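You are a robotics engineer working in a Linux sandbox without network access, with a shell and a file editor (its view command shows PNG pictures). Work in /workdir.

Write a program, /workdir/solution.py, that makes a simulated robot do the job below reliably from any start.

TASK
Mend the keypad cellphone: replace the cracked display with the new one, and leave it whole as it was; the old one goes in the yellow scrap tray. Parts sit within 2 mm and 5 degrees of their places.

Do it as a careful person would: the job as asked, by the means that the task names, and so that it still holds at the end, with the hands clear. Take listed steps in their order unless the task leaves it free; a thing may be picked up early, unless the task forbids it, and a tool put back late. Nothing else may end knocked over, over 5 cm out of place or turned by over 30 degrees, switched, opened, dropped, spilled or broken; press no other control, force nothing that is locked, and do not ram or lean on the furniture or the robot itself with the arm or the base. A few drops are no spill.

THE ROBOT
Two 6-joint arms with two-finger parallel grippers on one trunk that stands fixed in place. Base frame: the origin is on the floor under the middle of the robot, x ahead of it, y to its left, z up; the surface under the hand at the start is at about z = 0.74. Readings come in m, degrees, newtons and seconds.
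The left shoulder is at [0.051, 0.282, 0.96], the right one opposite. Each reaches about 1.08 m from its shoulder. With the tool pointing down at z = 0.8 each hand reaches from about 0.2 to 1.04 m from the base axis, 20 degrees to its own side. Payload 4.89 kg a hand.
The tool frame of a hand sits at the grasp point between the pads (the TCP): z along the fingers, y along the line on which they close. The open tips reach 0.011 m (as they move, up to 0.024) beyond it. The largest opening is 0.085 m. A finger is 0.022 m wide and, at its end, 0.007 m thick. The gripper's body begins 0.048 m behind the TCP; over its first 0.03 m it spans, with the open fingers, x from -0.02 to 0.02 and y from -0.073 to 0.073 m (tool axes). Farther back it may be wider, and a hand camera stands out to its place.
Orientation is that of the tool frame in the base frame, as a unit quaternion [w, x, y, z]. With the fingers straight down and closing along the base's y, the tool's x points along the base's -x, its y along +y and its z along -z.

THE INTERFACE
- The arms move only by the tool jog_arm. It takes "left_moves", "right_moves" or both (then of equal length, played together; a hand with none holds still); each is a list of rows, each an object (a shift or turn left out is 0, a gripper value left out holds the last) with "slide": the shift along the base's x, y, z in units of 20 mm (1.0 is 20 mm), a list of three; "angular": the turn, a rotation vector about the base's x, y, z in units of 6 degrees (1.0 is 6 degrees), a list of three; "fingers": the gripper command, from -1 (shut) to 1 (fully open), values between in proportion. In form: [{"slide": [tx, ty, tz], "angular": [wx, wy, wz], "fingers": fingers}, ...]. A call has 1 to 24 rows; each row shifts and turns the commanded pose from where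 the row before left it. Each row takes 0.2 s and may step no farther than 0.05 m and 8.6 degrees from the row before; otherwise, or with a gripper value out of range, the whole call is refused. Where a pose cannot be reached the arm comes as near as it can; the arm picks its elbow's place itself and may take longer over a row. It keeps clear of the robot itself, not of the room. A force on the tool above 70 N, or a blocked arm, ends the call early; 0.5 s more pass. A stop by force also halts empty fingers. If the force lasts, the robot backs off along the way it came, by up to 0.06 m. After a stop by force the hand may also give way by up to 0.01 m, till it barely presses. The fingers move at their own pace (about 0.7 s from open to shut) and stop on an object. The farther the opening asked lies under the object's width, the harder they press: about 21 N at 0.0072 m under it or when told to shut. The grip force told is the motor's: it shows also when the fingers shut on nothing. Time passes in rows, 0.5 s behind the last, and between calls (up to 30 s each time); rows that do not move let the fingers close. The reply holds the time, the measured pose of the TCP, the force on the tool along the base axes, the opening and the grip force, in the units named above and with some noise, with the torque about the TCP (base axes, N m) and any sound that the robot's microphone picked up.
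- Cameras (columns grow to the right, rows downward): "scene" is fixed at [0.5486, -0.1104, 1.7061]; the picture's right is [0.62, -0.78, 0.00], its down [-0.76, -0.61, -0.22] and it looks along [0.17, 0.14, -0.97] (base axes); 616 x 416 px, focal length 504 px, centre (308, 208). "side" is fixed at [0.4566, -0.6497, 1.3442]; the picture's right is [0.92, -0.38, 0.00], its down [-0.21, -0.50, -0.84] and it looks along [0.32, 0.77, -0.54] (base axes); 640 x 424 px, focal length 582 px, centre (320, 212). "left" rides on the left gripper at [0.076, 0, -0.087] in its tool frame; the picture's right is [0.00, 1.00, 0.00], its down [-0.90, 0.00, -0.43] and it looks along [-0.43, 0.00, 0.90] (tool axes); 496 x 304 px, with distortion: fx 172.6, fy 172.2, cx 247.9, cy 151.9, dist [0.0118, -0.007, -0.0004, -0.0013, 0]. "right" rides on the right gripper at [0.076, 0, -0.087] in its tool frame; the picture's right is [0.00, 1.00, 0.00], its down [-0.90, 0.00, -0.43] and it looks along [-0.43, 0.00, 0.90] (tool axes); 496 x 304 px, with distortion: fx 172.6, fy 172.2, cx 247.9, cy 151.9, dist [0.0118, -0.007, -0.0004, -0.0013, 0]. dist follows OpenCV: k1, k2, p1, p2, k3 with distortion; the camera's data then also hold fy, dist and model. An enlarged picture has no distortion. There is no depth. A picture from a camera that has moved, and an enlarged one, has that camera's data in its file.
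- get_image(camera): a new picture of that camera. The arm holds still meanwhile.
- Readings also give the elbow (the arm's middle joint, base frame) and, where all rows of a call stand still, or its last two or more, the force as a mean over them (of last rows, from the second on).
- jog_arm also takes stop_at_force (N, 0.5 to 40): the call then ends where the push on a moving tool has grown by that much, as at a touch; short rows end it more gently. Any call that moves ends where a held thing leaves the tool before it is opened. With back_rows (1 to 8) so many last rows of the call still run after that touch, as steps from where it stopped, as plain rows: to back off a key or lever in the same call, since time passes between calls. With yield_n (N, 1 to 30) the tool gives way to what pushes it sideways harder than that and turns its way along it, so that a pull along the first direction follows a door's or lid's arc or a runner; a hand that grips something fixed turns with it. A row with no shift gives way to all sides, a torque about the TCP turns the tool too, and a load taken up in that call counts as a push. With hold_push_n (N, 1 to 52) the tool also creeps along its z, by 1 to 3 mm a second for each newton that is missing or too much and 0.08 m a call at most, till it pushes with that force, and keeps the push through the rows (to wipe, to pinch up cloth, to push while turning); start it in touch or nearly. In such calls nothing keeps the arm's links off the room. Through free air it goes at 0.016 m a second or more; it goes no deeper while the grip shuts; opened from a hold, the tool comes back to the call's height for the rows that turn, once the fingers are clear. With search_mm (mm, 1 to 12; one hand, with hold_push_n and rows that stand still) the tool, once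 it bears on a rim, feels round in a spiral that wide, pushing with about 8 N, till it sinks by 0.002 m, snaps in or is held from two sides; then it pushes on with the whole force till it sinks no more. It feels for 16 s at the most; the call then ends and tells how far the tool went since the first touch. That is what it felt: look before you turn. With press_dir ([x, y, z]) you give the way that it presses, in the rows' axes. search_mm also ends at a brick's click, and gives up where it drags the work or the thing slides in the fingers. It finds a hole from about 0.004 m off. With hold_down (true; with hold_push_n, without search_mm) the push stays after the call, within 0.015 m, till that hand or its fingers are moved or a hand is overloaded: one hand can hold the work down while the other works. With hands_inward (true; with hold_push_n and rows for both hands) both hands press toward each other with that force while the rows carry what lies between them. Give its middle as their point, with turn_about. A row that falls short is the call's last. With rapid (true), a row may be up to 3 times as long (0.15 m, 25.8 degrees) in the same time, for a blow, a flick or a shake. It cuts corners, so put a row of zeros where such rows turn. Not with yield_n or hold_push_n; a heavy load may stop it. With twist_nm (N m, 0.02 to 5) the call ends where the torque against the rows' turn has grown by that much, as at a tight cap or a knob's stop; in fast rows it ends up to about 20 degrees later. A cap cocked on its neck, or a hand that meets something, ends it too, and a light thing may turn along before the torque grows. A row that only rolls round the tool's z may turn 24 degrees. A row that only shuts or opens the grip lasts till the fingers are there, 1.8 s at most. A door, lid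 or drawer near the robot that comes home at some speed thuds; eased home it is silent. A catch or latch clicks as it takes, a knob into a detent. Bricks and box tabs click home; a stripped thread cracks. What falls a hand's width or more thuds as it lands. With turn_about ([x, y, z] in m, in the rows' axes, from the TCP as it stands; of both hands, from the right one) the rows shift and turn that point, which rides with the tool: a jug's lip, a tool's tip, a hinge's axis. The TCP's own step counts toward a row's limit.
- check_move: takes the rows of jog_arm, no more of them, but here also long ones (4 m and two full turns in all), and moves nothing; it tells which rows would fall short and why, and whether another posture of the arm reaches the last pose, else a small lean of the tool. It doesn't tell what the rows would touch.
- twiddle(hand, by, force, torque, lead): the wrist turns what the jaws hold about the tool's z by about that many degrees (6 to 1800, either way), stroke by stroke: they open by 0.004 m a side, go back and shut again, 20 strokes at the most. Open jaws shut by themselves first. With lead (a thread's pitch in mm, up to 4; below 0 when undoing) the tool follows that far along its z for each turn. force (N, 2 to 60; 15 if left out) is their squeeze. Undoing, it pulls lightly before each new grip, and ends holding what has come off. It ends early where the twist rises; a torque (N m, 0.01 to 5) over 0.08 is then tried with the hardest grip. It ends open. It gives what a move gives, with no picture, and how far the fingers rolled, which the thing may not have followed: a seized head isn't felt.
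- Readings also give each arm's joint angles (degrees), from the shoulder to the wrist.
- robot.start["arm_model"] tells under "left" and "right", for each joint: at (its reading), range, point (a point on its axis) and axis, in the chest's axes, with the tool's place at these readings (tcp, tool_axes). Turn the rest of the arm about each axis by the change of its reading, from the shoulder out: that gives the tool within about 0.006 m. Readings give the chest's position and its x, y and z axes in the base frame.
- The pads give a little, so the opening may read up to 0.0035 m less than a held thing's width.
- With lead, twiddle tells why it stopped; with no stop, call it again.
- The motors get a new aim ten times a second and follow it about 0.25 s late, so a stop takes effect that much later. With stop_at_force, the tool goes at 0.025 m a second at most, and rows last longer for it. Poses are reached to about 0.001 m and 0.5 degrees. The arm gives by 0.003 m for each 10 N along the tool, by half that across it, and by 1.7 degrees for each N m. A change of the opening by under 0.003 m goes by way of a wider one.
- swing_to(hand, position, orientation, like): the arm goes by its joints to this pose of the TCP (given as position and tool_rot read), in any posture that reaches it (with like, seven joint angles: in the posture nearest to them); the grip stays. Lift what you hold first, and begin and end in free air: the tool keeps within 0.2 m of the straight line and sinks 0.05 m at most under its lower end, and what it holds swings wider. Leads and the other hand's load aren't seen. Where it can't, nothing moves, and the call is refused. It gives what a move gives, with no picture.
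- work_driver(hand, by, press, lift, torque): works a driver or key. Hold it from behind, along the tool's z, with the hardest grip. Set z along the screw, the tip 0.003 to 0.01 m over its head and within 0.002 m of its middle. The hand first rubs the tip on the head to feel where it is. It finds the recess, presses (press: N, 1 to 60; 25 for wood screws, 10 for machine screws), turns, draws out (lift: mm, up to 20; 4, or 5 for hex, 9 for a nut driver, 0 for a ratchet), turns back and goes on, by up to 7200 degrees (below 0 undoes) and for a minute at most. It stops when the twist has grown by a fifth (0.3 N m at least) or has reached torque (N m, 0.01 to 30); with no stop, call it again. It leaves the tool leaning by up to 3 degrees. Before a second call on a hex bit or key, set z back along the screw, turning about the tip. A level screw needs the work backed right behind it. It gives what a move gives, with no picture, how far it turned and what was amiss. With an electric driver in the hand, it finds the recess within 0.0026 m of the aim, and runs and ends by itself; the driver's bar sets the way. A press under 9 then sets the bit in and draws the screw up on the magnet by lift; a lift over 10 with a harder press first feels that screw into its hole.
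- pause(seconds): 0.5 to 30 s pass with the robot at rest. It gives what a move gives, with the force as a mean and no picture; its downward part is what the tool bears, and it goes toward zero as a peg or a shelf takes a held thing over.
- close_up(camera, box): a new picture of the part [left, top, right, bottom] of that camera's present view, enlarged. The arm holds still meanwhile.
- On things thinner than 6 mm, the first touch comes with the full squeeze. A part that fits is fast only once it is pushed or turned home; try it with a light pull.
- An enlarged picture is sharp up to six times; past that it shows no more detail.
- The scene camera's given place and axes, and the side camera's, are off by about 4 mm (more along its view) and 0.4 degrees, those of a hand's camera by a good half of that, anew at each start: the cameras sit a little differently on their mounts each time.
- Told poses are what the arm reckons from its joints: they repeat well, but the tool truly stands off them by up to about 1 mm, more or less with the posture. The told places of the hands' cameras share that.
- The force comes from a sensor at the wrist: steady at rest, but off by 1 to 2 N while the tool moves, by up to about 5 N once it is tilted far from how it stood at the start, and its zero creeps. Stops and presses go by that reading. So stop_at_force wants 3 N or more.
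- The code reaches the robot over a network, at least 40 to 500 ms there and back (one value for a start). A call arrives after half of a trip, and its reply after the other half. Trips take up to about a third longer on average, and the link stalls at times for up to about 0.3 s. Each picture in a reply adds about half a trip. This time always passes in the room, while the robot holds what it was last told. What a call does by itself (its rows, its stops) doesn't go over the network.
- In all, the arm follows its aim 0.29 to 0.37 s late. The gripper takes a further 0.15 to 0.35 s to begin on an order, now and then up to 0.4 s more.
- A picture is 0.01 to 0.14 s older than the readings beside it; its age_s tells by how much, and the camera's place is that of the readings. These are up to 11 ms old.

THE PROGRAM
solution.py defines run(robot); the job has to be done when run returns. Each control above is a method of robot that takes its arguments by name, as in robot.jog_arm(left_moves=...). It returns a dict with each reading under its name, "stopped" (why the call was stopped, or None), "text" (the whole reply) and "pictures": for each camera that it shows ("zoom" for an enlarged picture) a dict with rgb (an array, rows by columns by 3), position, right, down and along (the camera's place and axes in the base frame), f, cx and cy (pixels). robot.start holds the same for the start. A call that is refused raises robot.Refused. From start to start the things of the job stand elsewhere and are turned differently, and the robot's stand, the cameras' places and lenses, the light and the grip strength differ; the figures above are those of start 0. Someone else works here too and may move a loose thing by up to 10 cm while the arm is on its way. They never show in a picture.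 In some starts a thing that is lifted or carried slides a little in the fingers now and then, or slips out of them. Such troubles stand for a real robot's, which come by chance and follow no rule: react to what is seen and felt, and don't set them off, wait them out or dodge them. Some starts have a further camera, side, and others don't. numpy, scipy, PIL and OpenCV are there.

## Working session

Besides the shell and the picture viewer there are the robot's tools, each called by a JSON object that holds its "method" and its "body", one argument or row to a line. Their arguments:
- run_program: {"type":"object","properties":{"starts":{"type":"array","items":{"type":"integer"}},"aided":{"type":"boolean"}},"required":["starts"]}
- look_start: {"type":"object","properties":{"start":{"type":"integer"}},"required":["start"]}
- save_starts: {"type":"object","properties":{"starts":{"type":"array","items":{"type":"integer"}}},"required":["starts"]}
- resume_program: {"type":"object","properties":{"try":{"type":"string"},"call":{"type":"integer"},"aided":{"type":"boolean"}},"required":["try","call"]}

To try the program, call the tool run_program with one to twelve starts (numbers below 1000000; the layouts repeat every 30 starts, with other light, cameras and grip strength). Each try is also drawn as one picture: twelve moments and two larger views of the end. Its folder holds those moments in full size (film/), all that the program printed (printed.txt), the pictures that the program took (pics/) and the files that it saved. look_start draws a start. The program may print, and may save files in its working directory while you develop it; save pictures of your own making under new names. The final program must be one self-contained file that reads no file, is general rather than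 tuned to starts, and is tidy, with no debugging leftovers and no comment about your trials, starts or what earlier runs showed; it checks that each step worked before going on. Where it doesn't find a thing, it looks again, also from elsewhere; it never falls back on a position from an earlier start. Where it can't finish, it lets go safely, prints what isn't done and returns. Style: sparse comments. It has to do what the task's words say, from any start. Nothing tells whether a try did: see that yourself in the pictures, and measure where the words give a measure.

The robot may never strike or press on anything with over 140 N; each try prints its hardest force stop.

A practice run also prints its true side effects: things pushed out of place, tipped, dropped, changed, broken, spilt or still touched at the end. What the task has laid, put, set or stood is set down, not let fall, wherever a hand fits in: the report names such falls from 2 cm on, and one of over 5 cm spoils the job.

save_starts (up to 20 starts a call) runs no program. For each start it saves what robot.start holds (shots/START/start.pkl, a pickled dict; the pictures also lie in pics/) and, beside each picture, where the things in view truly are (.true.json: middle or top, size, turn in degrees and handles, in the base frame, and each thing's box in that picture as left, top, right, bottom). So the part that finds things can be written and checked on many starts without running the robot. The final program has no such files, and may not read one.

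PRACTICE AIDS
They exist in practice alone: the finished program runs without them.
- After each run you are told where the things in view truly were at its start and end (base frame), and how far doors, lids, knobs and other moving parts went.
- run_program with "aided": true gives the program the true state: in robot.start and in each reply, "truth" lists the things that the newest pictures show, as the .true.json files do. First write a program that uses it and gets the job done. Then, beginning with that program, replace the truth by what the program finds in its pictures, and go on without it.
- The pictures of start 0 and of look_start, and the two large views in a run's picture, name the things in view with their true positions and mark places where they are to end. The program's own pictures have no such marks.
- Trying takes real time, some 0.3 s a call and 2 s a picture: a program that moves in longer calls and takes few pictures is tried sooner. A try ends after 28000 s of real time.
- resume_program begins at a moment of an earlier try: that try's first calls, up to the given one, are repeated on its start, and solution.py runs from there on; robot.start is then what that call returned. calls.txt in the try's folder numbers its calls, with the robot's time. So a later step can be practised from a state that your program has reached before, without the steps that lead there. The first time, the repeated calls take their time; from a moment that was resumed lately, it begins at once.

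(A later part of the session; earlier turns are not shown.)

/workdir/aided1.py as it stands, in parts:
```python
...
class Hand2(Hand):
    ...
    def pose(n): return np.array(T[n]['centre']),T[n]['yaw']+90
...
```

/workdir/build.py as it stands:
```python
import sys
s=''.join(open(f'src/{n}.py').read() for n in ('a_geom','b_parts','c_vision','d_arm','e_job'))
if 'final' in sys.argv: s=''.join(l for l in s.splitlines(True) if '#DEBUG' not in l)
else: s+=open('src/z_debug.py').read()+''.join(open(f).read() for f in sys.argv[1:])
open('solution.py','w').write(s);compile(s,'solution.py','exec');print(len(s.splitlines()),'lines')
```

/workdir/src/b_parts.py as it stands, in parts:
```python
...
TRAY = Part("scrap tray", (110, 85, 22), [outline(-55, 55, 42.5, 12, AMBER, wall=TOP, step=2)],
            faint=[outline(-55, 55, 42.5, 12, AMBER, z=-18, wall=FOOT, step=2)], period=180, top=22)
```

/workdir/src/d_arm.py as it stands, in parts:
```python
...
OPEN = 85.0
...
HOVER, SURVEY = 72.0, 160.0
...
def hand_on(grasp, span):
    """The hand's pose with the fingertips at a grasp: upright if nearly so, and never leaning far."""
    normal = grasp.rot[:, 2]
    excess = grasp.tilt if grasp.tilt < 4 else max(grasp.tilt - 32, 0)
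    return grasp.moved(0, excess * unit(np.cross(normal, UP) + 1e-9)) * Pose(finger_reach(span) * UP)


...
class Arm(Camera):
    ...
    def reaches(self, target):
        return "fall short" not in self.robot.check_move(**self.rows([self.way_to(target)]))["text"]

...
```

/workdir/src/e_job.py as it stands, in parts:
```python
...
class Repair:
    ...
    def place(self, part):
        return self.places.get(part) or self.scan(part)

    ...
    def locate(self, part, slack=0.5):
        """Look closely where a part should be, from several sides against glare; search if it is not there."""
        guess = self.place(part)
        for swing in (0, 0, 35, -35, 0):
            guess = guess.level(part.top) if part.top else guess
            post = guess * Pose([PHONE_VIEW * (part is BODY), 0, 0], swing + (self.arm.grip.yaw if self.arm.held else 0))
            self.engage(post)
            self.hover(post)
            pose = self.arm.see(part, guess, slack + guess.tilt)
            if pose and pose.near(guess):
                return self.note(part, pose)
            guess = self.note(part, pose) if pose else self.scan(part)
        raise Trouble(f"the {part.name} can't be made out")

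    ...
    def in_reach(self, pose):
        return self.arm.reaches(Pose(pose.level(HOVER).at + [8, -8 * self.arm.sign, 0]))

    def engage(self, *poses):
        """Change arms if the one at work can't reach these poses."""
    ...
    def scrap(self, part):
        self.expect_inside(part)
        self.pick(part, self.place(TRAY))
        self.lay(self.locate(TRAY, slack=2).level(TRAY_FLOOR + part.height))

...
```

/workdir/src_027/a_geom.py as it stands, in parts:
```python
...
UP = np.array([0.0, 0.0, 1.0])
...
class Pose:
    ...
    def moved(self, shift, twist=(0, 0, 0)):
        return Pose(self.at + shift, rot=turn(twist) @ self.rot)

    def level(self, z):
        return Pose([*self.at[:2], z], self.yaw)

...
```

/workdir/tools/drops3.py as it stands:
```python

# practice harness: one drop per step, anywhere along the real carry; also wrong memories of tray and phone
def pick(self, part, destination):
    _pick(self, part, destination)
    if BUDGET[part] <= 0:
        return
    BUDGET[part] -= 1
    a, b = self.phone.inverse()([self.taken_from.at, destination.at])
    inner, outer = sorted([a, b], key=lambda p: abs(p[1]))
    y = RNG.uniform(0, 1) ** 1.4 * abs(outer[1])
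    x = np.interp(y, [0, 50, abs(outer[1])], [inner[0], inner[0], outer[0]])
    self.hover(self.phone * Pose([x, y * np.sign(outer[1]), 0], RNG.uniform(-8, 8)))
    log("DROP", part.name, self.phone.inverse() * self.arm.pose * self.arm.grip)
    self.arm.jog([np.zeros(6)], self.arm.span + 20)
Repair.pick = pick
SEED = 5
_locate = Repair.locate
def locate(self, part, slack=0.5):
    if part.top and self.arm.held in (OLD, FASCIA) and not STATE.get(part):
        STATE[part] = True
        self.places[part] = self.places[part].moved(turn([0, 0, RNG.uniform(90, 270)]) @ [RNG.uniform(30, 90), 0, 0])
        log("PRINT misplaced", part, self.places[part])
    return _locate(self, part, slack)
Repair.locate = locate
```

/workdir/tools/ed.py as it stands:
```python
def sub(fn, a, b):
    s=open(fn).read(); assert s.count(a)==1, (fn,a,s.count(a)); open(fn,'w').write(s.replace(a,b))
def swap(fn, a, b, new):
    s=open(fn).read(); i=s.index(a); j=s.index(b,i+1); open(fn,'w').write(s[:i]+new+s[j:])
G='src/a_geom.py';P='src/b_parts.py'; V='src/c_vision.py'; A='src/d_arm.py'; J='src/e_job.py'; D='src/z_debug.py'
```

```bash
cd /workdir && awk '$1>=165 && $1<=245' runs/028_start16/log.txt | cut -c1-230 | head -150
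```

```text
 165       . l 181.4 [ 721.4 -186.4  802.9] [-0.11  1.95  0.57] f [0.1, 0.0, 0.3] w 0.0471 21.6
 165    TRUE cracked display [0.721, -0.186, 0.782] -90.0 0
 166    view 30 scrap tray NO support 0.00 <[ 723.81 -189.79   21.47] r[ -2.2   -0.33 -15.66]>
 166    scan scrap tray
 169        . l 184.8 [731.4 -75.7 802.7] [-1.53  1.53 89.67] f [0.0, -0.4, -0.4] w 0.0471 21.8
 169     TRUE cracked display [0.731, -0.076, 0.782] -1.0 0
 171     view 31 scrap tray NO support 0.35 <[ 756.2  -127.67   21.55] r[-0.1   0.12  0.66]>
 172     view 32 scrap tray NO support 0.35 <[ 756.17 -127.72   21.56] r[-0.03  0.16  0.68]>
 173     view 33 scrap tray NO support 0.38 <[ 756.34 -127.74   21.6 ] r[0.21 0.51 0.74]>
 176        . l 190.0 [ 650.4 -186.8  803.4] [-1.53  1.53 89.67] f [0.0, -0.4, 0.0] w 0.0471 21.8
 176     TRUE cracked display [0.65, -0.187, 0.783] -1.0 0
 177     TRUE cracked display [0.65, -0.187, 0.782] -1.0 0
 182     view 34 scrap tray NO support 0.47 <[ 751.85 -131.77   23.87] r[ 1.41 -1.1   0.47]>
 183     view 35 scrap tray NO support 0.49 <[ 751.94 -131.87   23.55] r[ 1.33 -1.    0.42]>
 184     view 36 scrap tray NO support 0.47 <[ 751.95 -131.94   23.39] r[ 1.36 -1.03  0.43]>
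 186     view 37 scrap tray NO support 0.47 <[ 753.49 -130.31   19.9 ] r[-3.02 -1.66 -0.8 ]>
 187     view 38 scrap tray NO support 0.49 <[ 753.76 -129.93   19.13] r[-2.86 -1.62 -0.77]>
 188     view 39 scrap tray NO support 0.49 <[ 753.93 -129.75   18.71] r[-2.73 -1.47 -0.7 ]>
 188  PRINT Trouble: the scrap tray is not to be seen.
 188  let_go
 189      . l 200.9 [785.   24.8 803.2] [-1.53  1.53 90.15] f [-0.1, -0.4, 0.0] w 0.0471 21.2
 189   TRUE cracked display [0.785, 0.024, 0.782] 0.0 0
 190      . l 202.0 [785.   30.1 803.3] [-1.52  1.52 88.53] f [0.1, -0.4, -0.3] w 0.0471 21.7
 190   TRUE cracked display [0.785, 0.03, 0.782] -2.0 0
 190   lower <[785.17  30.26  15.44] r[-0.14 -0.06 -0.97]> 8
 191       . l 203.8 [785.4  30.6 787.7] [-1.52  1.52 88.53] f [-0.1, -0.2, 0.5] w 0.0471 22.0
 191    TRUE cracked display [0.785, 0.03, 0.767] -2.0 0
 192       . l 207.3 [785.2  30.5 779.9] [-1.52  1.52 88.53] f [-0.3, -0.2, 0.8] w 0.0471 22.0 stopped in row 15 (left hand): the force on the tool changed by as much as was asked; the commanded pose now lies on the row's line, as
 192    TRUE cracked display [0.785, 0.03, 0.759] -2.0 0
 192   lower -> -0.2514744450665045
 192   release
 193       . l 208.7 [785.2  30.4 779.9] [-1.52  1.52 88.53] f [-0.3, -0.4, 0.2] w 0.0531 0.0
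 194       . l 210.6 [785.3  30.5 787.9] [-1.52  1.52 88.53] f [-0.4, 0.0, -0.5] w 0.0531 0.0
 195       . l 212.4 [784.8  31.3 821.1] [-1.65  1.52 88.53] f [-0.2, -0.3, -0.3] w 0.0531 0.0
 195  is_scrapped cracked display
 195   locate cracked display 3
 197       . l 215.7 [785.2  29.8 819.3] [-0.23 -0.11 -1.15] f [0.0, -0.5, 0.0] w 0.0851 0.0
 198    view 40 cracked display OK support 0.89 <[785.44  29.64  15.53] r[ 0.26  0.14 -1.07]>
 198   locate -> <[785.44  29.64  15.53] r[ 0.26  0.14 -1.07]>
 198  is_scrapped -> False
 198  scrap cracked display
 198   pick cracked display <[ 721.04 -186.55   21.23] r[0.47 0.   0.78]>
 200    locate cracked display 0.5
 202        . l 217.1 [785.3  29.9 819.4] [-0.23 -0.11 -1.15] f [0.1, -0.5, -0.3] w 0.0851 0.2
 203     view 41 cracked display OK support 0.90 <[785.52  29.75  15.59] r[ 0.23  0.12 -1.05]>
 203    locate -> <[785.52  29.75  15.59] r[ 0.23  0.12 -1.05]>
 203    choose_grasp cracked display <[785.52  29.75  15.59] r[ 0.23  0.12 -1.05]>
 203    choose_grasp -> (<[ 0.  0. -4.] r[ 0.  0. 90.]>, 47)
 204       . l 220.4 [785.7  29.5 814.4] [-0.13 -0.13 89.11] f [0.1, -0.1, -0.4] w 0.0531 0.1
 205       . l 222.9 [785.7  29.5 786.5] [-0.13 -0.13 89.03] f [-0.2, -0.6, 0.4] w 0.0531 0.1
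 206    view 42 cracked display OK support 0.91 <[785.46  29.88  15.49] r[-0.09 -0.08 -1.05]>
 206    settle <[785.47  29.87  39.29] r[ 0.    0.   88.95]> (np.float64(0.3000675742072012), np.float64(0.692647803084286), 1, 1, 1, 0.3)
 207       . l 225.8 [785.5  29.6 779.3] [-0.13 -0.13 89.03] f [-0.1, -0.1, 0.3] w 0.0531 0.0
 208       . l 227.3 [785.5  29.6 779.4] [-0.13 -0.13 89.03] f [0.1, -0.4, 0.1] w 0.0471 22.6
 208    TRUE cracked display [0.785, 0.03, 0.759] -1.0 2
 209       . l 230.3 [785.5  20.4 780.1] [-0.13 -0.13 89.11] f [0.1, -0.4, -0.2] w 0.0471 22.5
 209    TRUE cracked display [0.785, 0.021, 0.76] -1.0 2
 210       . l 232.6 [785.8  19.6 787.3] [-0.13 -0.13 89.11] f [-0.4, 0.0, -0.5] w 0.0471 22.2
 210    TRUE cracked display [0.786, 0.02, 0.767] -1.0 2
 211       . l 233.8 [785.8  19.9 802. ] [-0.13 -0.13 89.11] f [-0.1, -0.3, -0.5] w 0.0471 22.4
 211    TRUE cracked display [0.786, 0.02, 0.782] -1.0 2
 211    check_grip
 212     view 43 cracked display OK support 0.76 <[785.91  20.34  38.15] r[ 1.7  -0.07 -0.67]>
 212    grip <[  0.44  -0.05 -16.84] r[  1.42  -1.25 -89.78]>
 212   grip <[  0.44  -0.05 -16.84] r[  1.42  -1.25 -89.78]>
 212   locate scrap tray 2
 214       . l 238.7 [ 720.7 -186.4  802. ] [0.   2.06 1.15] f [-0.1, -0.5, 0.0] w 0.0471 21.8
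 214    TRUE cracked display [0.72, -0.186, 0.781] -89.0 0
 215    view 44 scrap tray NO support 0.02 <[ 720.45 -189.06   22.02] r[ -0.11  -0.02 -15.26]>
 215    scan scrap tray
 218        . l 242.1 [730.9 -76.4 802. ] [-1.02  1.4  89.51] f [-0.2, -0.7, 0.2] w 0.0471 22.7
 218     TRUE cracked display [0.731, -0.076, 0.782] -1.0 1
 219     TRUE cracked display [0.731, -0.077, 0.782] -1.0 1
 220     view 45 scrap tray NO support 0.35 <[ 755.78 -127.58   21.45] r[-0.08 -0.15  0.67]>
 221     view 46 scrap tray NO support 0.37 <[ 755.8 -127.6   21.5] r[-0.03 -0.02  0.69]>
 222     view 47 scrap tray NO support 0.35 <[ 755.86 -127.67   21.44] r[ 0.16 -0.01  0.72]>
 225        . l 247.5 [ 651.3 -186.2  802.4] [-1.4   1.4  89.51] f [0.3, -0.5, 0.2] w 0.0471 23.0
 225     TRUE cracked display [0.651, -0.186, 0.782] -1.0 0
 231     view 48 scrap tray NO support 0.46 <[ 751.98 -131.96   23.34] r[ 1.32 -1.05  0.45]>
 232     view 49 scrap tray NO support 0.47 <[ 752.16 -132.12   22.75] r[ 1.1  -0.95  0.38]>
 233     view 50 scrap tray NO support 0.47 <[ 752.14 -132.15   22.63] r[ 1.06 -0.94  0.37]>
 235     view 51 scrap tray NO support 0.46 <[ 753.31 -130.52   20.39] r[-3.16 -1.75 -0.84]>
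 236     view 52 scrap tray NO support 0.46 <[ 753.4  -130.38   20.16] r[-3.11 -1.76 -0.84]>
 237     view 53 scrap tray NO support 0.49 <[ 753.79 -129.95   19.09] r[-2.8  -1.57 -0.75]>
 237  PRINT Stopped: not found twice.
 237  let_go
 238      . l 258.3 [785.5  24.4 802.2] [-1.27  0.89 90.32] f [-0.4, -0.6, -0.4] w 0.0471 22.2
 238   TRUE cracked display [0.785, 0.024, 0.782] 0.0 1
 239      . l 259.3 [785.4  29.9 802.7] [-1.27  1.02 88.86] f [-0.1, -0.9, -0.2] w 0.0471 22.5
 239   TRUE cracked display [0.785, 0.03, 0.782] -1.0 1
 239   lower <[785.46  29.88  15.49] r[-0.09 -0.08 -1.05]> 8
 240       . l 261.2 [784.8  30.  788.6] [-1.65  1.52 88.86] f [-0.8, -0.1, 0.1] w 0.0471 21.5
 240    TRUE cracked display [0.785, 0.03, 0.768] -1.0 0
 241       . l 264.5 [785.   30.1 779.7] [-1.65  1.52 88.86] f [-0.5, -0.5, 0.6] w 0.0471 21.9 stopped in row 14 (left hand): the force on the tool changed by as much as was asked; the commanded pose now lies on the row's line, as
 241    TRUE cracked display [0.785, 0.03, 0.759] -1.0 0
 241   lower -> -0.4582578018037431
 241   release
 242       . l 266.0 [785.8  30.3 779.9] [-1.78  1.02 88.86] f [0.0, -0.6, 0.3] w 0.0531 0.0
 243       . l 267.8 [785.5  30.3 788.1] [-1.78  1.02 88.86] f [-0.3, -0.3, -0.8] w 0.0531 0.1
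 244       . l 269.6 [785.5  30.1 820.8] [-1.78  1.02 88.86] f [0.4, -0.4, 0.0] w 0.0531 0.0
 245     . l 274.5 [785.2  30.3 977. ] [-1.78  1.02 88.86] f [0.0, -0.1, -0.6] w 0.0531 0.1
 245  PRINT Not done: put the cracked display in the tray; fit the new display; refit the bracket; refit the fascia.
```

```bash
cd /workdir && awk '$1>=266 && $1<=310' runs/028_start29/log.txt | cut -c1-260 | head -110
```

```text
 266      . r 305.0 [740.2  80.8 803.7] [ 1.95  0.23 -4.47] f [-0.9, 0.6, 0.0] w 0.0549 0.1
 266   TRUE new display [0.741, 0.081, 0.756] -7.0 26
 267      . r 306.5 [740.2  80.8 803.7] [ 1.95  0.23 -4.47] f [-0.8, 0.2, 0.1] w 0.0408 0.1
 267  PRINT Trouble: the new display is not in the fingers.
 267  let_go
 268      . r 308.0 [740.1  81.1 819.8] [ 1.95  0.34 -4.47] f [0.0, 0.1, 0.7] w 0.0408 0.0
 268  is_seated new display
 268   locate new display 3
 270       . r 309.8 [740.8  81.3 818.4] [ 0.11 -0.23 -4.81] f [-0.4, 0.8, 0.6] w 0.0853 0.0
 271    view 103 new display OK support 1.00 <[741.76  81.66  11.42] r[-26.2   -1.39  -6.13]>
 273       . r 311.1 [741.9  81.6 818.3] [ 0.11 -0.23 -5.84] f [0.0, -0.1, 0.5] w 0.0853 0.1
 274    view 104 new display OK support 1.00 <[741.54  81.58  11.25] r[-26.18  -1.47  -6.13]>
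 274   locate -> <[741.54  81.58  11.25] r[-26.18  -1.47  -6.13]>
 274   seat error new display <[  9.76  57.08 -20.75] r[-26.18  -1.53  -5.88]>
 274  is_seated -> False
 274  put_on new display
 274   choose_grasp new display <[741.54  81.58  11.25] r[-26.18  -1.47  -6.13]>
 274   choose_grasp -> (<[ 0.   0.  -3.7] r[ 0.  0. 90.]>, 47)
 274   set_aside new display
 275    free_spot new display
 277        . r 313.3 [750.2  24.6 905.7] [ 0.23  0.23 -0.23] f [0.0, 0.8, -0.6] w 0.0853 0.0
 281    free_spot -> <[803.13 -61.77   4.  ] r[ 0.    0.   -0.26]>
 281    pick new display <[803.13 -61.77   4.  ] r[ 0.    0.   -0.26]>
 283     locate new display 0.5
 285         . r 315.9 [741.8  81.6 818.1] [-0.23  0.11 -5.73] f [-0.5, 0.1, 0.4] w 0.0853 0.1
 286      view 105 new display OK support 1.00 <[741.83  81.43  11.02] r[-26.18  -1.46  -6.12]>
 286     locate -> <[741.83  81.43  11.02] r[-26.18  -1.46  -6.12]>
 286     choose_grasp new display <[741.83  81.43  11.02] r[-26.18  -1.46  -6.12]>
 286     choose_grasp -> (<[ 0.   0.  -3.7] r[ 0.  0. 90.]>, 47)
 287        . r 318.4 [740.7 102.4 825.5] [-12.9   11.24  46.98] f [0.2, 0.3, 0.5] w 0.0533 0.0 right hand out of reach, approached as far as the arm can: row 8 (row 8: joint 3 at its end (1 is at the shoulder); short by 0.004 m and 6.0 degrees)
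 288        . r 319.3 [739.1 103.1 825.7] [-13.67  11.53  50.66] f [-0.1, 1.3, 0.3] w 0.0533 0.0 right hand out of reach, approached as far as the arm can: row 1 (row 1: joint 3 at its end (1 is at the shoulder); short by 0.003 m and 4.0 degrees)
 288  PRINT Trouble: the hand fell short of its place.
 288  let_go
 289      . r 321.5 [738.8 102.2 834.3] [-13.67  11.53  50.66] f [-0.2, -0.3, -0.3] w 0.0533 0.0
 289  is_seated new display
 289   locate new display 3
 291       . r 322.7 [738.8 102.2 835.5] [-13.67  11.53  50.66] f [-0.6, 1.3, -0.3] w 0.0533 0.0
 292       . r 325.3 [742.2  82.2 818.9] [ 0.11 -0.23 -5.84] f [0.3, 0.5, 0.7] w 0.0853 0.0
 293    view 106 new display OK support 1.00 <[741.58  81.53  11.48] r[-26.16  -1.5   -6.14]>
 293   locate -> <[741.58  81.53  11.48] r[-26.16  -1.5   -6.14]>
 293   seat error new display <[  9.8   57.03 -20.52] r[-26.16  -1.56  -5.89]>
 293  is_seated -> False
 293  put_on new display
 293   choose_grasp new display <[741.58  81.53  11.48] r[-26.16  -1.5   -6.14]>
 293   choose_grasp -> (<[ 0.   -8.75 -3.7 ] r[ 0.  0. 90.]>, 47)
 293   set_aside new display
 294    free_spot new display
 296        . r 327.5 [750.8  25.5 905.8] [-0.11 -0.34 -0.34] f [-0.2, 1.4, -0.2] w 0.0853 0.0
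 299    free_spot -> <[803.13 -63.77   4.  ] r[ 0.    0.   -0.26]>
 299    pick new display <[803.13 -63.77   4.  ] r[ 0.    0.   -0.26]>
 301     locate new display 0.5
 303         . r 330.7 [741.4  80.9 818.1] [ 0.   -0.11 -5.73] f [-0.3, 0.7, 0.3] w 0.0853 0.0
 304      view 107 new display OK support 1.00 <[741.61  81.52  11.07] r[-26.17  -1.47  -6.14]>
 304     locate -> <[741.61  81.52  11.07] r[-26.17  -1.47  -6.14]>
 304     choose_grasp new display <[741.61  81.52  11.07] r[-26.17  -1.47  -6.14]>
 304     choose_grasp -> (<[ 0.   -8.75 -3.7 ] r[ 0.  0. 90.]>, 47)
 305        . r 333.4 [739.4  98.3 829.2] [-14.31  12.4   52.82] f [0.2, 0.3, -0.5] w 0.0533 0.0 right hand out of reach, approached as far as the arm can: row 9 (row 9: joint 3 at its end (1 is at the shoulder); short by 0.005 m and 8.0 degrees)
 306        . r 334.3 [737.7  98.7 829.4] [-15.    12.84  56.64] f [0.3, -0.1, 0.2] w 0.0533 0.2 right hand out of reach, approached as far as the arm can: row 1 (row 1: joint 3 at its end (1 is at the shoulder); short by 0.003 m and 4.0 degrees)
 306  PRINT Trouble: the hand fell short of its place.
 306  let_go
 307      . r 336.3 [737.6  98.3 836.3] [-14.89  12.85  56.91] f [0.2, 0.6, 0.9] w 0.0533 0.2
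 307  is_seated new display
 307   locate new display 3
 309       . r 339.0 [741.4  82.4 817.2] [ 0.11 -0.11 -5.96] f [-0.6, 0.7, 0.3] w 0.0853 0.1
 310    view 108 new display OK support 1.00 <[741.7   81.61  11.2 ] r[-26.18  -1.46  -6.15]>
 310   locate -> <[741.7   81.61  11.2 ] r[-26.18  -1.46  -6.15]>
 310   seat error new display <[  9.92  57.1  -20.8 ] r[-26.18  -1.52  -5.9 ]>
 310  is_seated -> False
 310  put_on new display
 310   choose_grasp new display <[741.7   81.61  11.2 ] r[-26.18  -1.46  -6.15]>
 310   choose_grasp -> (<[ 0.    8.75 -3.7 ] r[ 0.  0. 90.]>, 47)
 310   set_aside new display
```

```bash
cd /workdir && cp -r src src_028 && cat > tools/e40.py <<'EOF'
from ed import *
sub(J, '''        return self.arm.reaches(Pose(pose.level(HOVER).at + [8, -8 * self.arm.sign, 0]))
''', '''        """Whether the hand gets over a pose with some room to spare, upright and leaning with it."""
        hands = [Pose(pose.level(HOVER).at)]
        if pose.tilt > 4:
            hands.append(hand_on(pose * Pose(yaw=-pose.yaw), OPEN) * Pose(HOVER * UP))
        return all(self.arm.reaches(hand.moved([8, -8 * self.arm.sign, 0])) for hand in hands)
''')
sub(J, '''            self.engage(post)
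''', '''            self.engage(post.level(0))
''')
sub(J, '''        self.pick(part, self.place(TRAY))
''', '''        self.pick(part, self.locate(TRAY, slack=2))
''')
EOF
python3 tools/e40.py && python3 build.py tools/drops.py tools/drops3.py
```

```text
1021 lines
```

{"method": "run_program", "body": {
  "starts": [16,29,14,19,22,25],
  "aided": true
}}

```text
start 16: the program ran to its end; ended at 602 s after 544 calls; force stops 0; side effects: none; picture: runs/029_start16/film.png
truly, at the start (base frame, m): keypad middle [0.727, 0.075, 0.778], turned -90.0 degrees; new display middle [0.72, 0.195, 0.756], turned -90.0 degrees; display bracket middle [0.781, 0.075, 0.777], turned -90.0 degrees; phone fascia middle [0.755, 0.075, 0.777], turned -90.0 degrees; cracked display middle [0.781, 0.075, 0.776], turned -90.0 degrees; scrap top [0.755, -0.128, 0.75], turned -90.0 degrees; yellow screen cloth middle [0.734, 0.521, 0.76], its own corners [[0.772, 0.514, 0.741], [0.722, 0.603, 0.741], [0.692, 0.46, 0.745], [0.742, 0.403, 0.742]], 22% lying open; yellow scrap tray middle [0.755, -0.128, 0.757], turned -90.0 degrees; pink polishing cloth middle [0.74, -0.344, 0.758], its own corners [[0.743, -0.425, 0.741], [0.679, -0.331, 0.741], [0.708, -0.233, 0.752], [0.785, -0.397, 0.741]], 38% lying open; clamped keypad phone middle [0.763, 0.075, 0.761], turned -90.0 degrees
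truly, at the end (base frame, m): keypad middle [0.727, 0.075, 0.778], turned -90.0 degrees; new display middle [0.781, 0.075, 0.776], turned -90.0 degrees; display bracket middle [0.781, 0.075, 0.777], turned -90.0 degrees; phone fascia middle [0.753, 0.077, 0.781], turned -90.0 degrees; cracked display middle [0.758, -0.128, 0.752], turned -90.0 degrees; scrap top [0.755, -0.128, 0.75], turned -90.0 degrees; clamped keypad phone middle [0.762, 0.075, 0.761], turned -90.0 degrees; grey repair mat middle [0.765, 0.075, 0.747], turned -90.0 degrees; yellow scrap tray middle [0.755, -0.128, 0.757], turned -90.0 degrees; display change leaflet middle [1.052, 0.058, 0.873], turned -91.0 degrees
[50] Trouble: the fascia is not in the fingers.
[82] Trouble: the bracket is not in the fingers.
[145] Trouble: the cracked display is not in the fingers.
[197] Trouble: the scrap tray is not to be seen.
[276] Trouble: the new display is not in the fingers.
[332] Trouble: the bracket is not in the fingers.
[419] Trouble: the fascia is not in the fingers.
[477] Trouble: the phone is not to be seen.
[537] Stopped: not found twice.
[544] Not done: refit the fascia.

start 29: the program ran to its end; ended at 693 s after 565 calls; force stops 0; side effects: none; picture: runs/029_start29/film.png
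truly, at the start (base frame, m): keypad middle [0.677, 0.025, 0.778], turned -90.0 degrees; new display middle [0.67, 0.145, 0.756], turned -90.0 degrees; display bracket middle [0.731, 0.025, 0.777], turned -90.0 degrees; phone fascia middle [0.705, 0.025, 0.777], turned -90.0 degrees; cracked display middle [0.731, 0.025, 0.776], turned -90.0 degrees; scrap top [0.705, -0.178, 0.75], turned -90.0 degrees; yellow screen cloth middle [0.684, 0.471, 0.76], its own corners [[0.722, 0.464, 0.741], [0.672, 0.553, 0.741], [0.642, 0.41, 0.745], [0.692, 0.353, 0.742]], 22% lying open; yellow scrap tray middle [0.705, -0.178, 0.757], turned -90.0 degrees; pink polishing cloth middle [0.69, -0.394, 0.758], its own corners [[0.693, -0.475, 0.741], [0.629, -0.381, 0.741], [0.658, -0.283, 0.752], [0.735, -0.447, 0.741]], 38% lying open; clamped keypad phone middle [0.713, 0.025, 0.761], turned -90.0 degrees; grey repair mat middle [0.715, 0.025, 0.747], turned -90.0 degrees
truly, at the end (base frame, m): keypad middle [0.677, 0.025, 0.778], turned -90.0 degrees; new display middle [0.731, 0.025, 0.776], turned -90.0 degrees; display bracket middle [0.731, 0.025, 0.777], turned -90.0 degrees; phone fascia middle [0.705, 0.025, 0.777], turned -90.0 degrees; cracked display middle [0.707, -0.179, 0.752], turned 90.0 degrees; scrap top [0.705, -0.178, 0.75], turned -90.0 degrees; clamped keypad phone middle [0.713, 0.025, 0.761], turned -90.0 degrees; grey repair mat middle [0.715, 0.025, 0.747], turned -90.0 degrees; yellow scrap tray middle [0.705, -0.178, 0.757], turned -90.0 degrees; display change leaflet middle [1.001, 0.027, 0.873], turned -92.0 degrees
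[50] Trouble: the fascia is not in the fingers.
[83] Trouble: the bracket is not in the fingers.
[148] Trouble: the cracked display is not in the fingers.
[176] Trouble: the hand met something on its way down.
[245] Trouble: the new display is not in the fingers.
[304] Trouble: the fingers don't get down beside the new display.
[321] Trouble: the new display is no longer seen where it was.
[401] Trouble: the bracket is not in the fingers.
[492] Trouble: the fascia is not in the fingers.
[565] The phone is mended.

start 14: the program ran to its end; ended at 763 s after 532 calls; force stops 0; side effects: none; picture: runs/029_start14/film.png
truly, at the start (base frame, m): keypad middle [0.676, 0.025, 0.778], turned -90.0 degrees; new display middle [0.67, 0.145, 0.756], turned -90.0 degrees; display bracket middle [0.731, 0.025, 0.777], turned -90.0 degrees; phone fascia middle [0.705, 0.025, 0.777], turned -90.0 degrees; cracked display middle [0.731, 0.025, 0.776], turned -90.0 degrees; scrap top [0.705, -0.178, 0.75], turned -90.0 degrees; clamped keypad phone middle [0.712, 0.025, 0.761], turned -90.0 degrees; yellow screen cloth middle [0.684, 0.471, 0.76], its own corners [[0.721, 0.464, 0.741], [0.672, 0.553, 0.741], [0.641, 0.41, 0.745], [0.692, 0.353, 0.742]], 22% lying open; grey repair mat middle [0.715, 0.025, 0.747], turned -90.0 degrees; pink polishing cloth middle [0.69, -0.394, 0.758], its own corners [[0.693, -0.474, 0.741], [0.63, -0.38, 0.741], [0.659, -0.283, 0.752], [0.735, -0.447, 0.741]], 38% lying open; yellow scrap tray middle [0.705, -0.178, 0.757], turned -90.0 degrees; orange dusting cloth middle [0.929, 0.465, 0.757], its own corners [[0.901, 0.392, 0.752], [0.856, 0.456, 0.741], [0.893, 0.589, 0.744], [1.048, 0.479, 0.741]],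 37% lying open
truly, at the end (base frame, m): keypad middle [0.677, 0.025, 0.778], turned -90.0 degrees; new display middle [0.731, 0.025, 0.776], turned -90.0 degrees; display bracket middle [0.731, 0.025, 0.777], turned -90.0 degrees; phone fascia middle [0.705, 0.025, 0.777], turned -90.0 degrees; cracked display middle [0.707, -0.178, 0.752], turned -90.0 degrees; scrap top [0.705, -0.178, 0.75], turned -90.0 degrees; clamped keypad phone middle [0.712, 0.025, 0.761], turned -90.0 degrees; grey repair mat middle [0.715, 0.025, 0.747], turned -90.0 degrees; yellow scrap tray middle [0.705, -0.178, 0.757], turned -90.0 degrees; display change leaflet middle [0.992, -0.01, 0.873], turned -94.0 degrees
[49] Trouble: the fascia is not in the fingers.
[111] Trouble: the bracket is not in the fingers.
[177] Trouble: the cracked display is not in the fingers.
[249] Trouble: the new display is not in the fingers.
[355] Trouble: the bracket is not in the fingers.
[454] Trouble: the fascia is not in the fingers.
[532] The phone is mended.

start 19: the program ran to its end; ended at 656 s after 483 calls; force stops 0; side effects: none; picture: runs/029_start19/film.png
truly, at the start (base frame, m): keypad middle [0.577, -0.025, 0.778], turned -90.0 degrees; new display middle [0.57, 0.095, 0.756], turned -90.0 degrees; display bracket middle [0.631, -0.025, 0.777], turned -90.0 degrees; phone fascia middle [0.605, -0.025, 0.777], turned -90.0 degrees; cracked display middle [0.631, -0.025, 0.776], turned -90.0 degrees; scrap top [0.605, -0.228, 0.75], turned -90.0 degrees; pink polishing cloth middle [0.59, -0.444, 0.758], its own corners [[0.593, -0.524, 0.741], [0.53, -0.43, 0.741], [0.559, -0.333, 0.752], [0.635, -0.497, 0.741]], 38% lying open; clamped keypad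 phone middle [0.613, -0.025, 0.761], turned -90.0 degrees; purple lens cloth middle [0.793, -0.51, 0.754], its own corners [[0.819, -0.476, 0.741], [0.78, -0.396, 0.741], [0.655, -0.499, 0.757], [0.773, -0.561, 0.741]], 44% lying open; grey repair mat middle [0.615, -0.025, 0.747], turned -90.0 degrees; yellow scrap tray middle [0.605, -0.228, 0.757], turned -90.0 degrees; yellow screen cloth middle [0.584, 0.421, 0.76], its own corners [[0.622, 0.414, 0.741], [0.572, 0.503, 0.741], [0.541, 0.36, 0.745], [0.592, 0.303, 0.742]], 22% lying open; display change leaflet middle [0.862, -0.134, 0.873], turned -91.0 degrees; orange dusting cloth middle [0.829, 0.415, 0.757], its own corners [[0.801, 0.342, 0.752], [0.756, 0.406, 0.741], [0.793, 0.539, 0.744], [0.948, 0.429, 0.741]], 37% lying open
truly, at the end (base frame, m): keypad middle [0.576, -0.025, 0.778], turned -90.0 degrees; new display middle [0.631, -0.024, 0.776], turned -90.0 degrees; display bracket middle [0.631, -0.025, 0.777], turned -90.0 degrees; phone fascia middle [0.605, -0.025, 0.777], turned -90.0 degrees; cracked display middle [0.613, -0.207, 0.752], turned -90.0 degrees; scrap top [0.605, -0.228, 0.75], turned -90.0 degrees; clamped keypad phone middle [0.612, -0.025, 0.761], turned -90.0 degrees; grey repair mat middle [0.615, -0.025, 0.747], turned -90.0 degrees; yellow scrap tray middle [0.605, -0.228, 0.757], turned -90.0 degrees; display change leaflet middle [0.862, -0.134, 0.873], turned -91.0 degrees; yellow screen cloth middle [0.584, 0.421, 0.76], its own corners [[0.622, 0.414, 0.741], [0.572, 0.503, 0.741], [0.541, 0.36, 0.745], [0.592, 0.303, 0.742]], 22% lying open
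[53] Trouble: the fascia is not in the fingers.
[119] Trouble: the bracket is not in the fingers.
[185] Trouble: the cracked display is not in the fingers.
[219] Trouble: the new display is not in the fingers.
[236] Trouble: the fingers don't get down beside the new display.
[312] Trouble: the bracket is not in the fingers.
[402] Trouble: the fascia is not in the fingers.
[483] The phone is mended.

start 22: the program ran to its end; ended at 857 s after 506 calls; force stops 0; side effects: none; picture: runs/029_start22/film.png
truly, at the start (base frame, m): keypad middle [0.727, 0.075, 0.778], turned -90.0 degrees; new display middle [0.72, 0.195, 0.756], turned -90.0 degrees; display bracket middle [0.781, 0.075, 0.777], turned -90.0 degrees; phone fascia middle [0.755, 0.075, 0.777], turned -90.0 degrees; cracked display middle [0.781, 0.075, 0.776], turned -90.0 degrees; scrap top [0.755, -0.128, 0.75], turned -90.0 degrees; yellow scrap tray middle [0.755, -0.128, 0.757], turned -90.0 degrees; pink polishing cloth middle [0.74, -0.344, 0.758], its own corners [[0.743, -0.425, 0.741], [0.679, -0.331, 0.741], [0.708, -0.233, 0.752], [0.785, -0.397, 0.741]], 38% lying open; clamped keypad phone middle [0.763, 0.075, 0.761], turned -90.0 degrees; grey repair mat middle [0.765, 0.075, 0.747], turned -90.0 degrees; yellow screen cloth middle [0.734, 0.521, 0.76], its own corners [[0.772, 0.514, 0.741], [0.722, 0.603, 0.741], [0.692, 0.46, 0.745], [0.742, 0.403, 0.742]], 22% lying open
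truly, at the end (base frame, m): keypad middle [0.726, 0.075, 0.778], turned -90.0 degrees; new display middle [0.781, 0.075, 0.776], turned -90.0 degrees; display bracket middle [0.781, 0.075, 0.777], turned -90.0 degrees; phone fascia middle [0.755, 0.075, 0.777], turned -90.0 degrees; cracked display middle [0.758, -0.128, 0.752], turned -90.0 degrees; scrap top [0.755, -0.128, 0.75], turned -90.0 degrees; clamped keypad phone middle [0.762, 0.075, 0.761], turned -90.0 degrees; grey repair mat middle [0.765, 0.075, 0.747], turned -90.0 degrees; yellow scrap tray middle [0.755, -0.128, 0.757], turned -90.0 degrees; display change leaflet middle [1.051, 0.155, 0.873], turned -91.0 degrees
[49] Trouble: the fascia is not in the fingers.
[111] Trouble: the bracket is not in the fingers.
[210] Trouble: the cracked display is not in the fingers.
[284] Trouble: the new display is not in the fingers.
[337] Trouble: the bracket is not in the fingers.
[423] Trouble: the fascia is not in the fingers.
[506] The phone is mended.

start 25: the program ran to its end; ended at 939 s after 689 calls; force stops 0; side effects: none; picture: runs/029_start25/film.png
truly, at the start (base frame, m): keypad middle [0.727, 0.075, 0.778], turned -90.0 degrees; new display middle [0.72, 0.195, 0.756], turned -90.0 degrees; display bracket middle [0.781, 0.075, 0.777], turned -90.0 degrees; phone fascia middle [0.755, 0.075, 0.777], turned -90.0 degrees; cracked display middle [0.781, 0.075, 0.776], turned -90.0 degrees; scrap top [0.755, -0.128, 0.75], turned -90.0 degrees; yellow screen cloth middle [0.734, 0.521, 0.76], its own corners [[0.772, 0.514, 0.741], [0.722, 0.603, 0.741], [0.692, 0.46, 0.745], [0.742, 0.403, 0.742]], 22% lying open; yellow scrap tray middle [0.755, -0.128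, 0.757], turned -90.0 degrees; pink polishing cloth middle [0.74, -0.344, 0.758], its own corners [[0.743, -0.425, 0.741], [0.679, -0.331, 0.741], [0.708, -0.233, 0.752], [0.785, -0.397, 0.741]], 38% lying open; clamped keypad phone middle [0.763, 0.075, 0.761], turned -90.0 degrees; grey repair mat middle [0.765, 0.075, 0.747], turned -90.0 degrees
truly, at the end (base frame, m): keypad middle [0.726, 0.075, 0.778], turned -90.0 degrees; new display middle [0.781, 0.075, 0.776], turned -90.0 degrees; display bracket middle [0.781, 0.075, 0.777], turned -90.0 degrees; phone fascia middle [0.755, 0.075, 0.777], turned -90.0 degrees; cracked display middle [0.754, -0.118, 0.752], turned -104.0 degrees; scrap top [0.755, -0.128, 0.75], turned -90.0 degrees; clamped keypad phone middle [0.762, 0.075, 0.761], turned -90.0 degrees; grey repair mat middle [0.765, 0.075, 0.747], turned -90.0 degrees; yellow scrap tray middle [0.755, -0.128, 0.757], turned -90.0 degrees; display change leaflet middle [1.025, -0.004, 0.873], turned -91.0 degrees
[51] Trouble: the fascia is not in the fingers.
[119] Trouble: the bracket is not in the fingers.
[152] Trouble: the cracked display is not in the fingers.
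[192] Trouble: the cracked display is not in the fingers.
[227] Trouble: the cracked display is not in the fingers.
[287] Trouble: the cracked display is not in the fingers.
[325] Trouble: the new display is not in the fingers.
[332] Trouble: the hand fell short of its place.
[354] Trouble: the new display is not in the fingers.
[358] Trouble: the hand fell short of its place.
[361] Trouble: the hand fell short of its place.
[364] Trouble: the hand fell short of its place.
[367] Trouble: the hand fell short of its place.
[370] Trouble: the hand fell short of its place.
[373] Trouble: the hand fell short of its place.
[399] Trouble: the fingers don't get down beside the new display.
[416] Trouble: the new display is no longer seen where it was.
[491] Trouble: the fingers don't get down beside the bracket.
[516] Trouble: the bracket is not in the fingers.
[541] Trouble: the bracket is not in the fingers.
[562] Trouble: the fingers don't get down beside the bracket.
[637] Trouble: the fascia is not in the fingers.
[689] The phone is mended.
```

```bash
cd /workdir && awk '$1>=415 && $1<=480' runs/029_start16/log.txt | grep -v TRUE | cut -c1-200 | head -110
```

```text
 415       . l 469.9 [754.2  24.  808.7] [0.8  0.11 0.11] f [0.8, -0.8, 0.3] w 0.0499 23.0
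 416       . l 470.9 [754.2  23.8 812.7] [0.8  0.11 0.11] f [0.0, -0.8, -0.3] w 0.0499 22.8
 417       . l 472.8 [753.9  74.3 812. ] [0.69 0.   1.49] f [-0.2, -0.7, 0.0] w 0.0499 23.7
 417    DROP fascia <[-1.25 -0.05 14.66] r[0.15 0.02 1.4 ]>
 418       . l 474.4 [753.9  74.3 812.1] [0.69 0.   1.49] f [-0.3, -0.4, 0.1] w 0.0704 0.1
 419       . l 475.9 [753.8  74.3 812.1] [0.69 0.   1.49] f [-0.3, -0.6, 0.1] w 0.0564 0.1
 419  PRINT Trouble: the fascia is not in the fingers.
 419  let_go
 420      . l 477.0 [753.9  74.4 819.3] [0.69 0.   1.49] f [0.1, -0.6, 0.1] w 0.0564 0.1
 420  is_seated fascia
 420   locate fascia 3
 422       . l 478.6 [753.8  74.5 819.3] [0.   0.23 1.49] f [0.1, -0.5, -0.4] w 0.0851 0.1
 423    view 82 fascia OK support 1.00 <[753.71  76.86  39.4 ] r[-2.92 -1.58  0.12]>
 425       . l 479.9 [753.6  76.9 819.5] [-0.11  0.11  0.11] f [0.3, -0.7, -0.2] w 0.0851 0.0
 426    view 83 fascia OK support 1.00 <[753.76  76.93  39.61] r[-3.22 -1.75  0.07]>
 426   locate -> <[753.76  76.93  39.61] r[-3.22 -1.75  0.07]>
 426   seat error fascia <[-1.51  2.11  3.61] r[-3.22 -1.75 -0.14]>
 426  is_seated -> False
 426  put_on fascia
 426   choose_grasp fascia <[753.76  76.93  39.61] r[-3.22 -1.75  0.07]>
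 426   choose_grasp -> (<[ 0.   0.  -6.5] r[0. 0. 0.]>, 50)
 426   pick fascia <[797.28  74.99  36.  ] r[0.   0.   0.22]>
 428    locate fascia 0.5
 430        . l 481.2 [753.5  76.9 819.4] [0.   0.23 0.11] f [-0.2, -0.5, -0.7] w 0.0851 0.0
 431     view 84 fascia OK support 1.00 <[753.69  76.98  39.58] r[-3.28 -1.75  0.07]>
 431    locate -> <[753.69  76.98  39.58] r[-3.28 -1.75  0.07]>
 431    choose_grasp fascia <[753.69  76.98  39.58] r[-3.28 -1.75  0.07]>
 431    choose_grasp -> (<[ 0.   0.  -6.5] r[0. 0. 0.]>, 50)
 432       . l 483.0 [753.6  76.8 815. ] [0.   0.23 0.11] f [-0.3, -1.1, 0.0] w 0.0564 0.0
 433       . l 484.2 [753.9  77.1 809.5] [0.   0.23 0.11] f [-0.5, -1.3, 0.1] w 0.0564 0.1
 434    view 85 fascia OK support 1.00 <[753.81  77.02  39.23] r[-3.13 -1.68  0.1 ]>
 434    settle <[754.    76.67  62.6 ] r[-0.   0.   0.1]> (np.float64(0.6993296818920608), np.float64(0.3000005616583514), 1, 1, 1, 0.3)
 435        . l 485.8 [753.9  77.  809.6] [-0.11  0.23  0.11] f [-0.3, -0.6, 0.2] w 0.0564 0.1
 436       . l 489.3 [753.9  76.8 800.3] [-0.11  0.11  0.11] f [0.2, -1.0, 0.4] w 0.0564 0.1
 437       . l 490.7 [753.6  76.9 800.1] [-0.23 -0.46  0.11] f [0.1, -0.7, 0.5] w 0.0499 22.5
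 438       . l 493.0 [753.7  76.5 807.8] [-0.11 -0.46  0.11] f [-0.2, -0.8, -0.1] w 0.0499 22.6
 439       . l 494.0 [753.7  76.7 815.1] [-0.11 -0.46  0.11] f [0.4, -0.5, -0.6] w 0.0499 22.6
 439    check_grip
 440     view 86 fascia OK support 0.97 <[753.91  77.04  54.37] r[-2.96 -1.52  0.44]>
 440    grip <[  0.1    0.37 -13.82] r[-2.85 -1.05  0.33]>
 440   grip <[  0.1    0.37 -13.82] r[-2.85 -1.05  0.33]>
 440   PRINT misplaced phone <[708.35  94.99  36.04] r[-0.04  0.13  0.22]>
 440   locate phone 0.5
 442       . l 495.5 [751.   94.5 811.2] [2.86 1.03 0.11] f [0.2, -1.3, 0.5] w 0.0499 22.5
 443    view 87 phone NO support 0.00 <[708.93  94.2   36.01] r[0.   0.01 0.07]>
 443    scan phone
 445        . l 496.7 [753.6  93.9 811.1] [ 2.86  1.15 -0.46] f [-0.3, -1.0, 0.3] w 0.0499 22.2
 447     view 88 phone NO support 0.53 <[755.4   74.17  34.94] r[ 2.37  1.04 -0.11]>
 448     view 89 phone NO support 0.53 <[755.19  74.59  35.48] r[ 1.23  1.09 -0.13]>
 449     view 90 phone NO support 0.14 <[720.9   45.21  91.83] r[-0.15 -0.46  0.22]>
 451        . l 500.8 [753.1 144.5 811.9] [2.75 1.15 0.  ] f [0.2, -1.5, 0.2] w 0.0499 21.5
 452        . l 503.0 [718.6 204.  807.7] [ 2.75  1.03 -0.34] f [0.4, -1.2, 0.1] w 0.0499 23.0
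 454     view 91 phone NO support 0.40 <[754.98  76.44  36.36] r[-1.01  0.24  0.08]>
 455     view 92 phone NO support 0.40 <[754.95  76.51  36.49] r[-0.96  0.19  0.07]>
 456     view 93 phone NO support 0.41 <[754.91  76.51  36.6 ] r[-1.06  0.15  0.06]>
 458        . l 506.3 [718.9 203.7 811.9] [ 2.75  1.03 -0.57] f [0.7, -0.9, -0.1] w 0.0499 22.8
 459        . l 511.0 [718.4 -16.5 811.9] [ 2.75  1.03 -0.57] f [0.0, -0.2, 0.1] w 0.0499 22.2
 461     view 94 phone NO support 0.31 <[754.1   73.81  36.73] r[ 0.59 -0.54  0.47]>
 462     view 95 phone NO support 0.45 <[ 755.42 -183.84  -16.93] r[-27.27  38.68 -26.37]>
 463     view 96 phone NO support 0.33 <[754.03  73.76  36.93] r[ 0.94 -0.56  0.48]>
 465        . l 516.2 [638.7  43.5 807.9] [2.75 1.03 0.  ] f [0.2, -1.1, 0.3] w 0.0499 22.2
 466        . l 517.2 [638.9  43.4 812. ] [2.75 1.03 0.  ] f [0.5, -0.8, 0.3] w 0.0499 22.3
 467        . l 519.1 [638.3  94.  811.6] [2.75 1.03 0.  ] f [0.5, -1.5, 0.0] w 0.0499 22.5
 469     view 97 phone NO support 0.18 <[647.79 290.98  35.98] r[-24.96 -24.65 -82.65]>
 471     view 98 phone NO support 0.00 <[755.65  73.19  40.46] r[-1.36 -0.55  0.13]>
 472     view 99 phone NO support 0.00 <[754.91  73.1   39.87] r[-1.4   0.51 -0.05]>
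 473     view 100 phone NO support 0.00 <[753.06  73.18  40.27] r[-1.46 -0.03  0.04]>
 475     view 101 phone NO support 0.53 <[753.84  68.94  35.96] r[ 1.39 -0.05  0.06]>
 476     view 102 phone NO support 0.33 <[641.87 111.13  36.4 ] r[-2.09 -2.47  0.01]>
 477     view 103 phone NO support 0.53 <[753.85  68.97  35.95] r[ 1.42 -0.19 -0.03]>
 477  PRINT Trouble: the phone is not to be seen.
 477  let_go
 478      . l 527.8 [753.2  75.9 811.2] [2.75 1.03 0.  ] f [-0.1, -0.6, 0.0] w 0.0499 23.3
 478   lower <[753.81  77.02  39.23] r[-3.13 -1.68  0.1 ]> 8
 479       . l 529.0 [754.   76.8 808.3] [-0.11 -0.92  0.  ] f [-0.4, -0.9, 0.6] w 0.0499 22.5
 480       . l 532.8 [753.9  77.1 800. ] [-0.46 -0.46 -0.46] f [0.3, -0.6, 1.0] w 0.0499 22.7 stopped in row 16 (left hand): the force on the tool changed by as much as was asked; the commanded pose n
 480   lower -> 0.040286063668638405
 480   release
```

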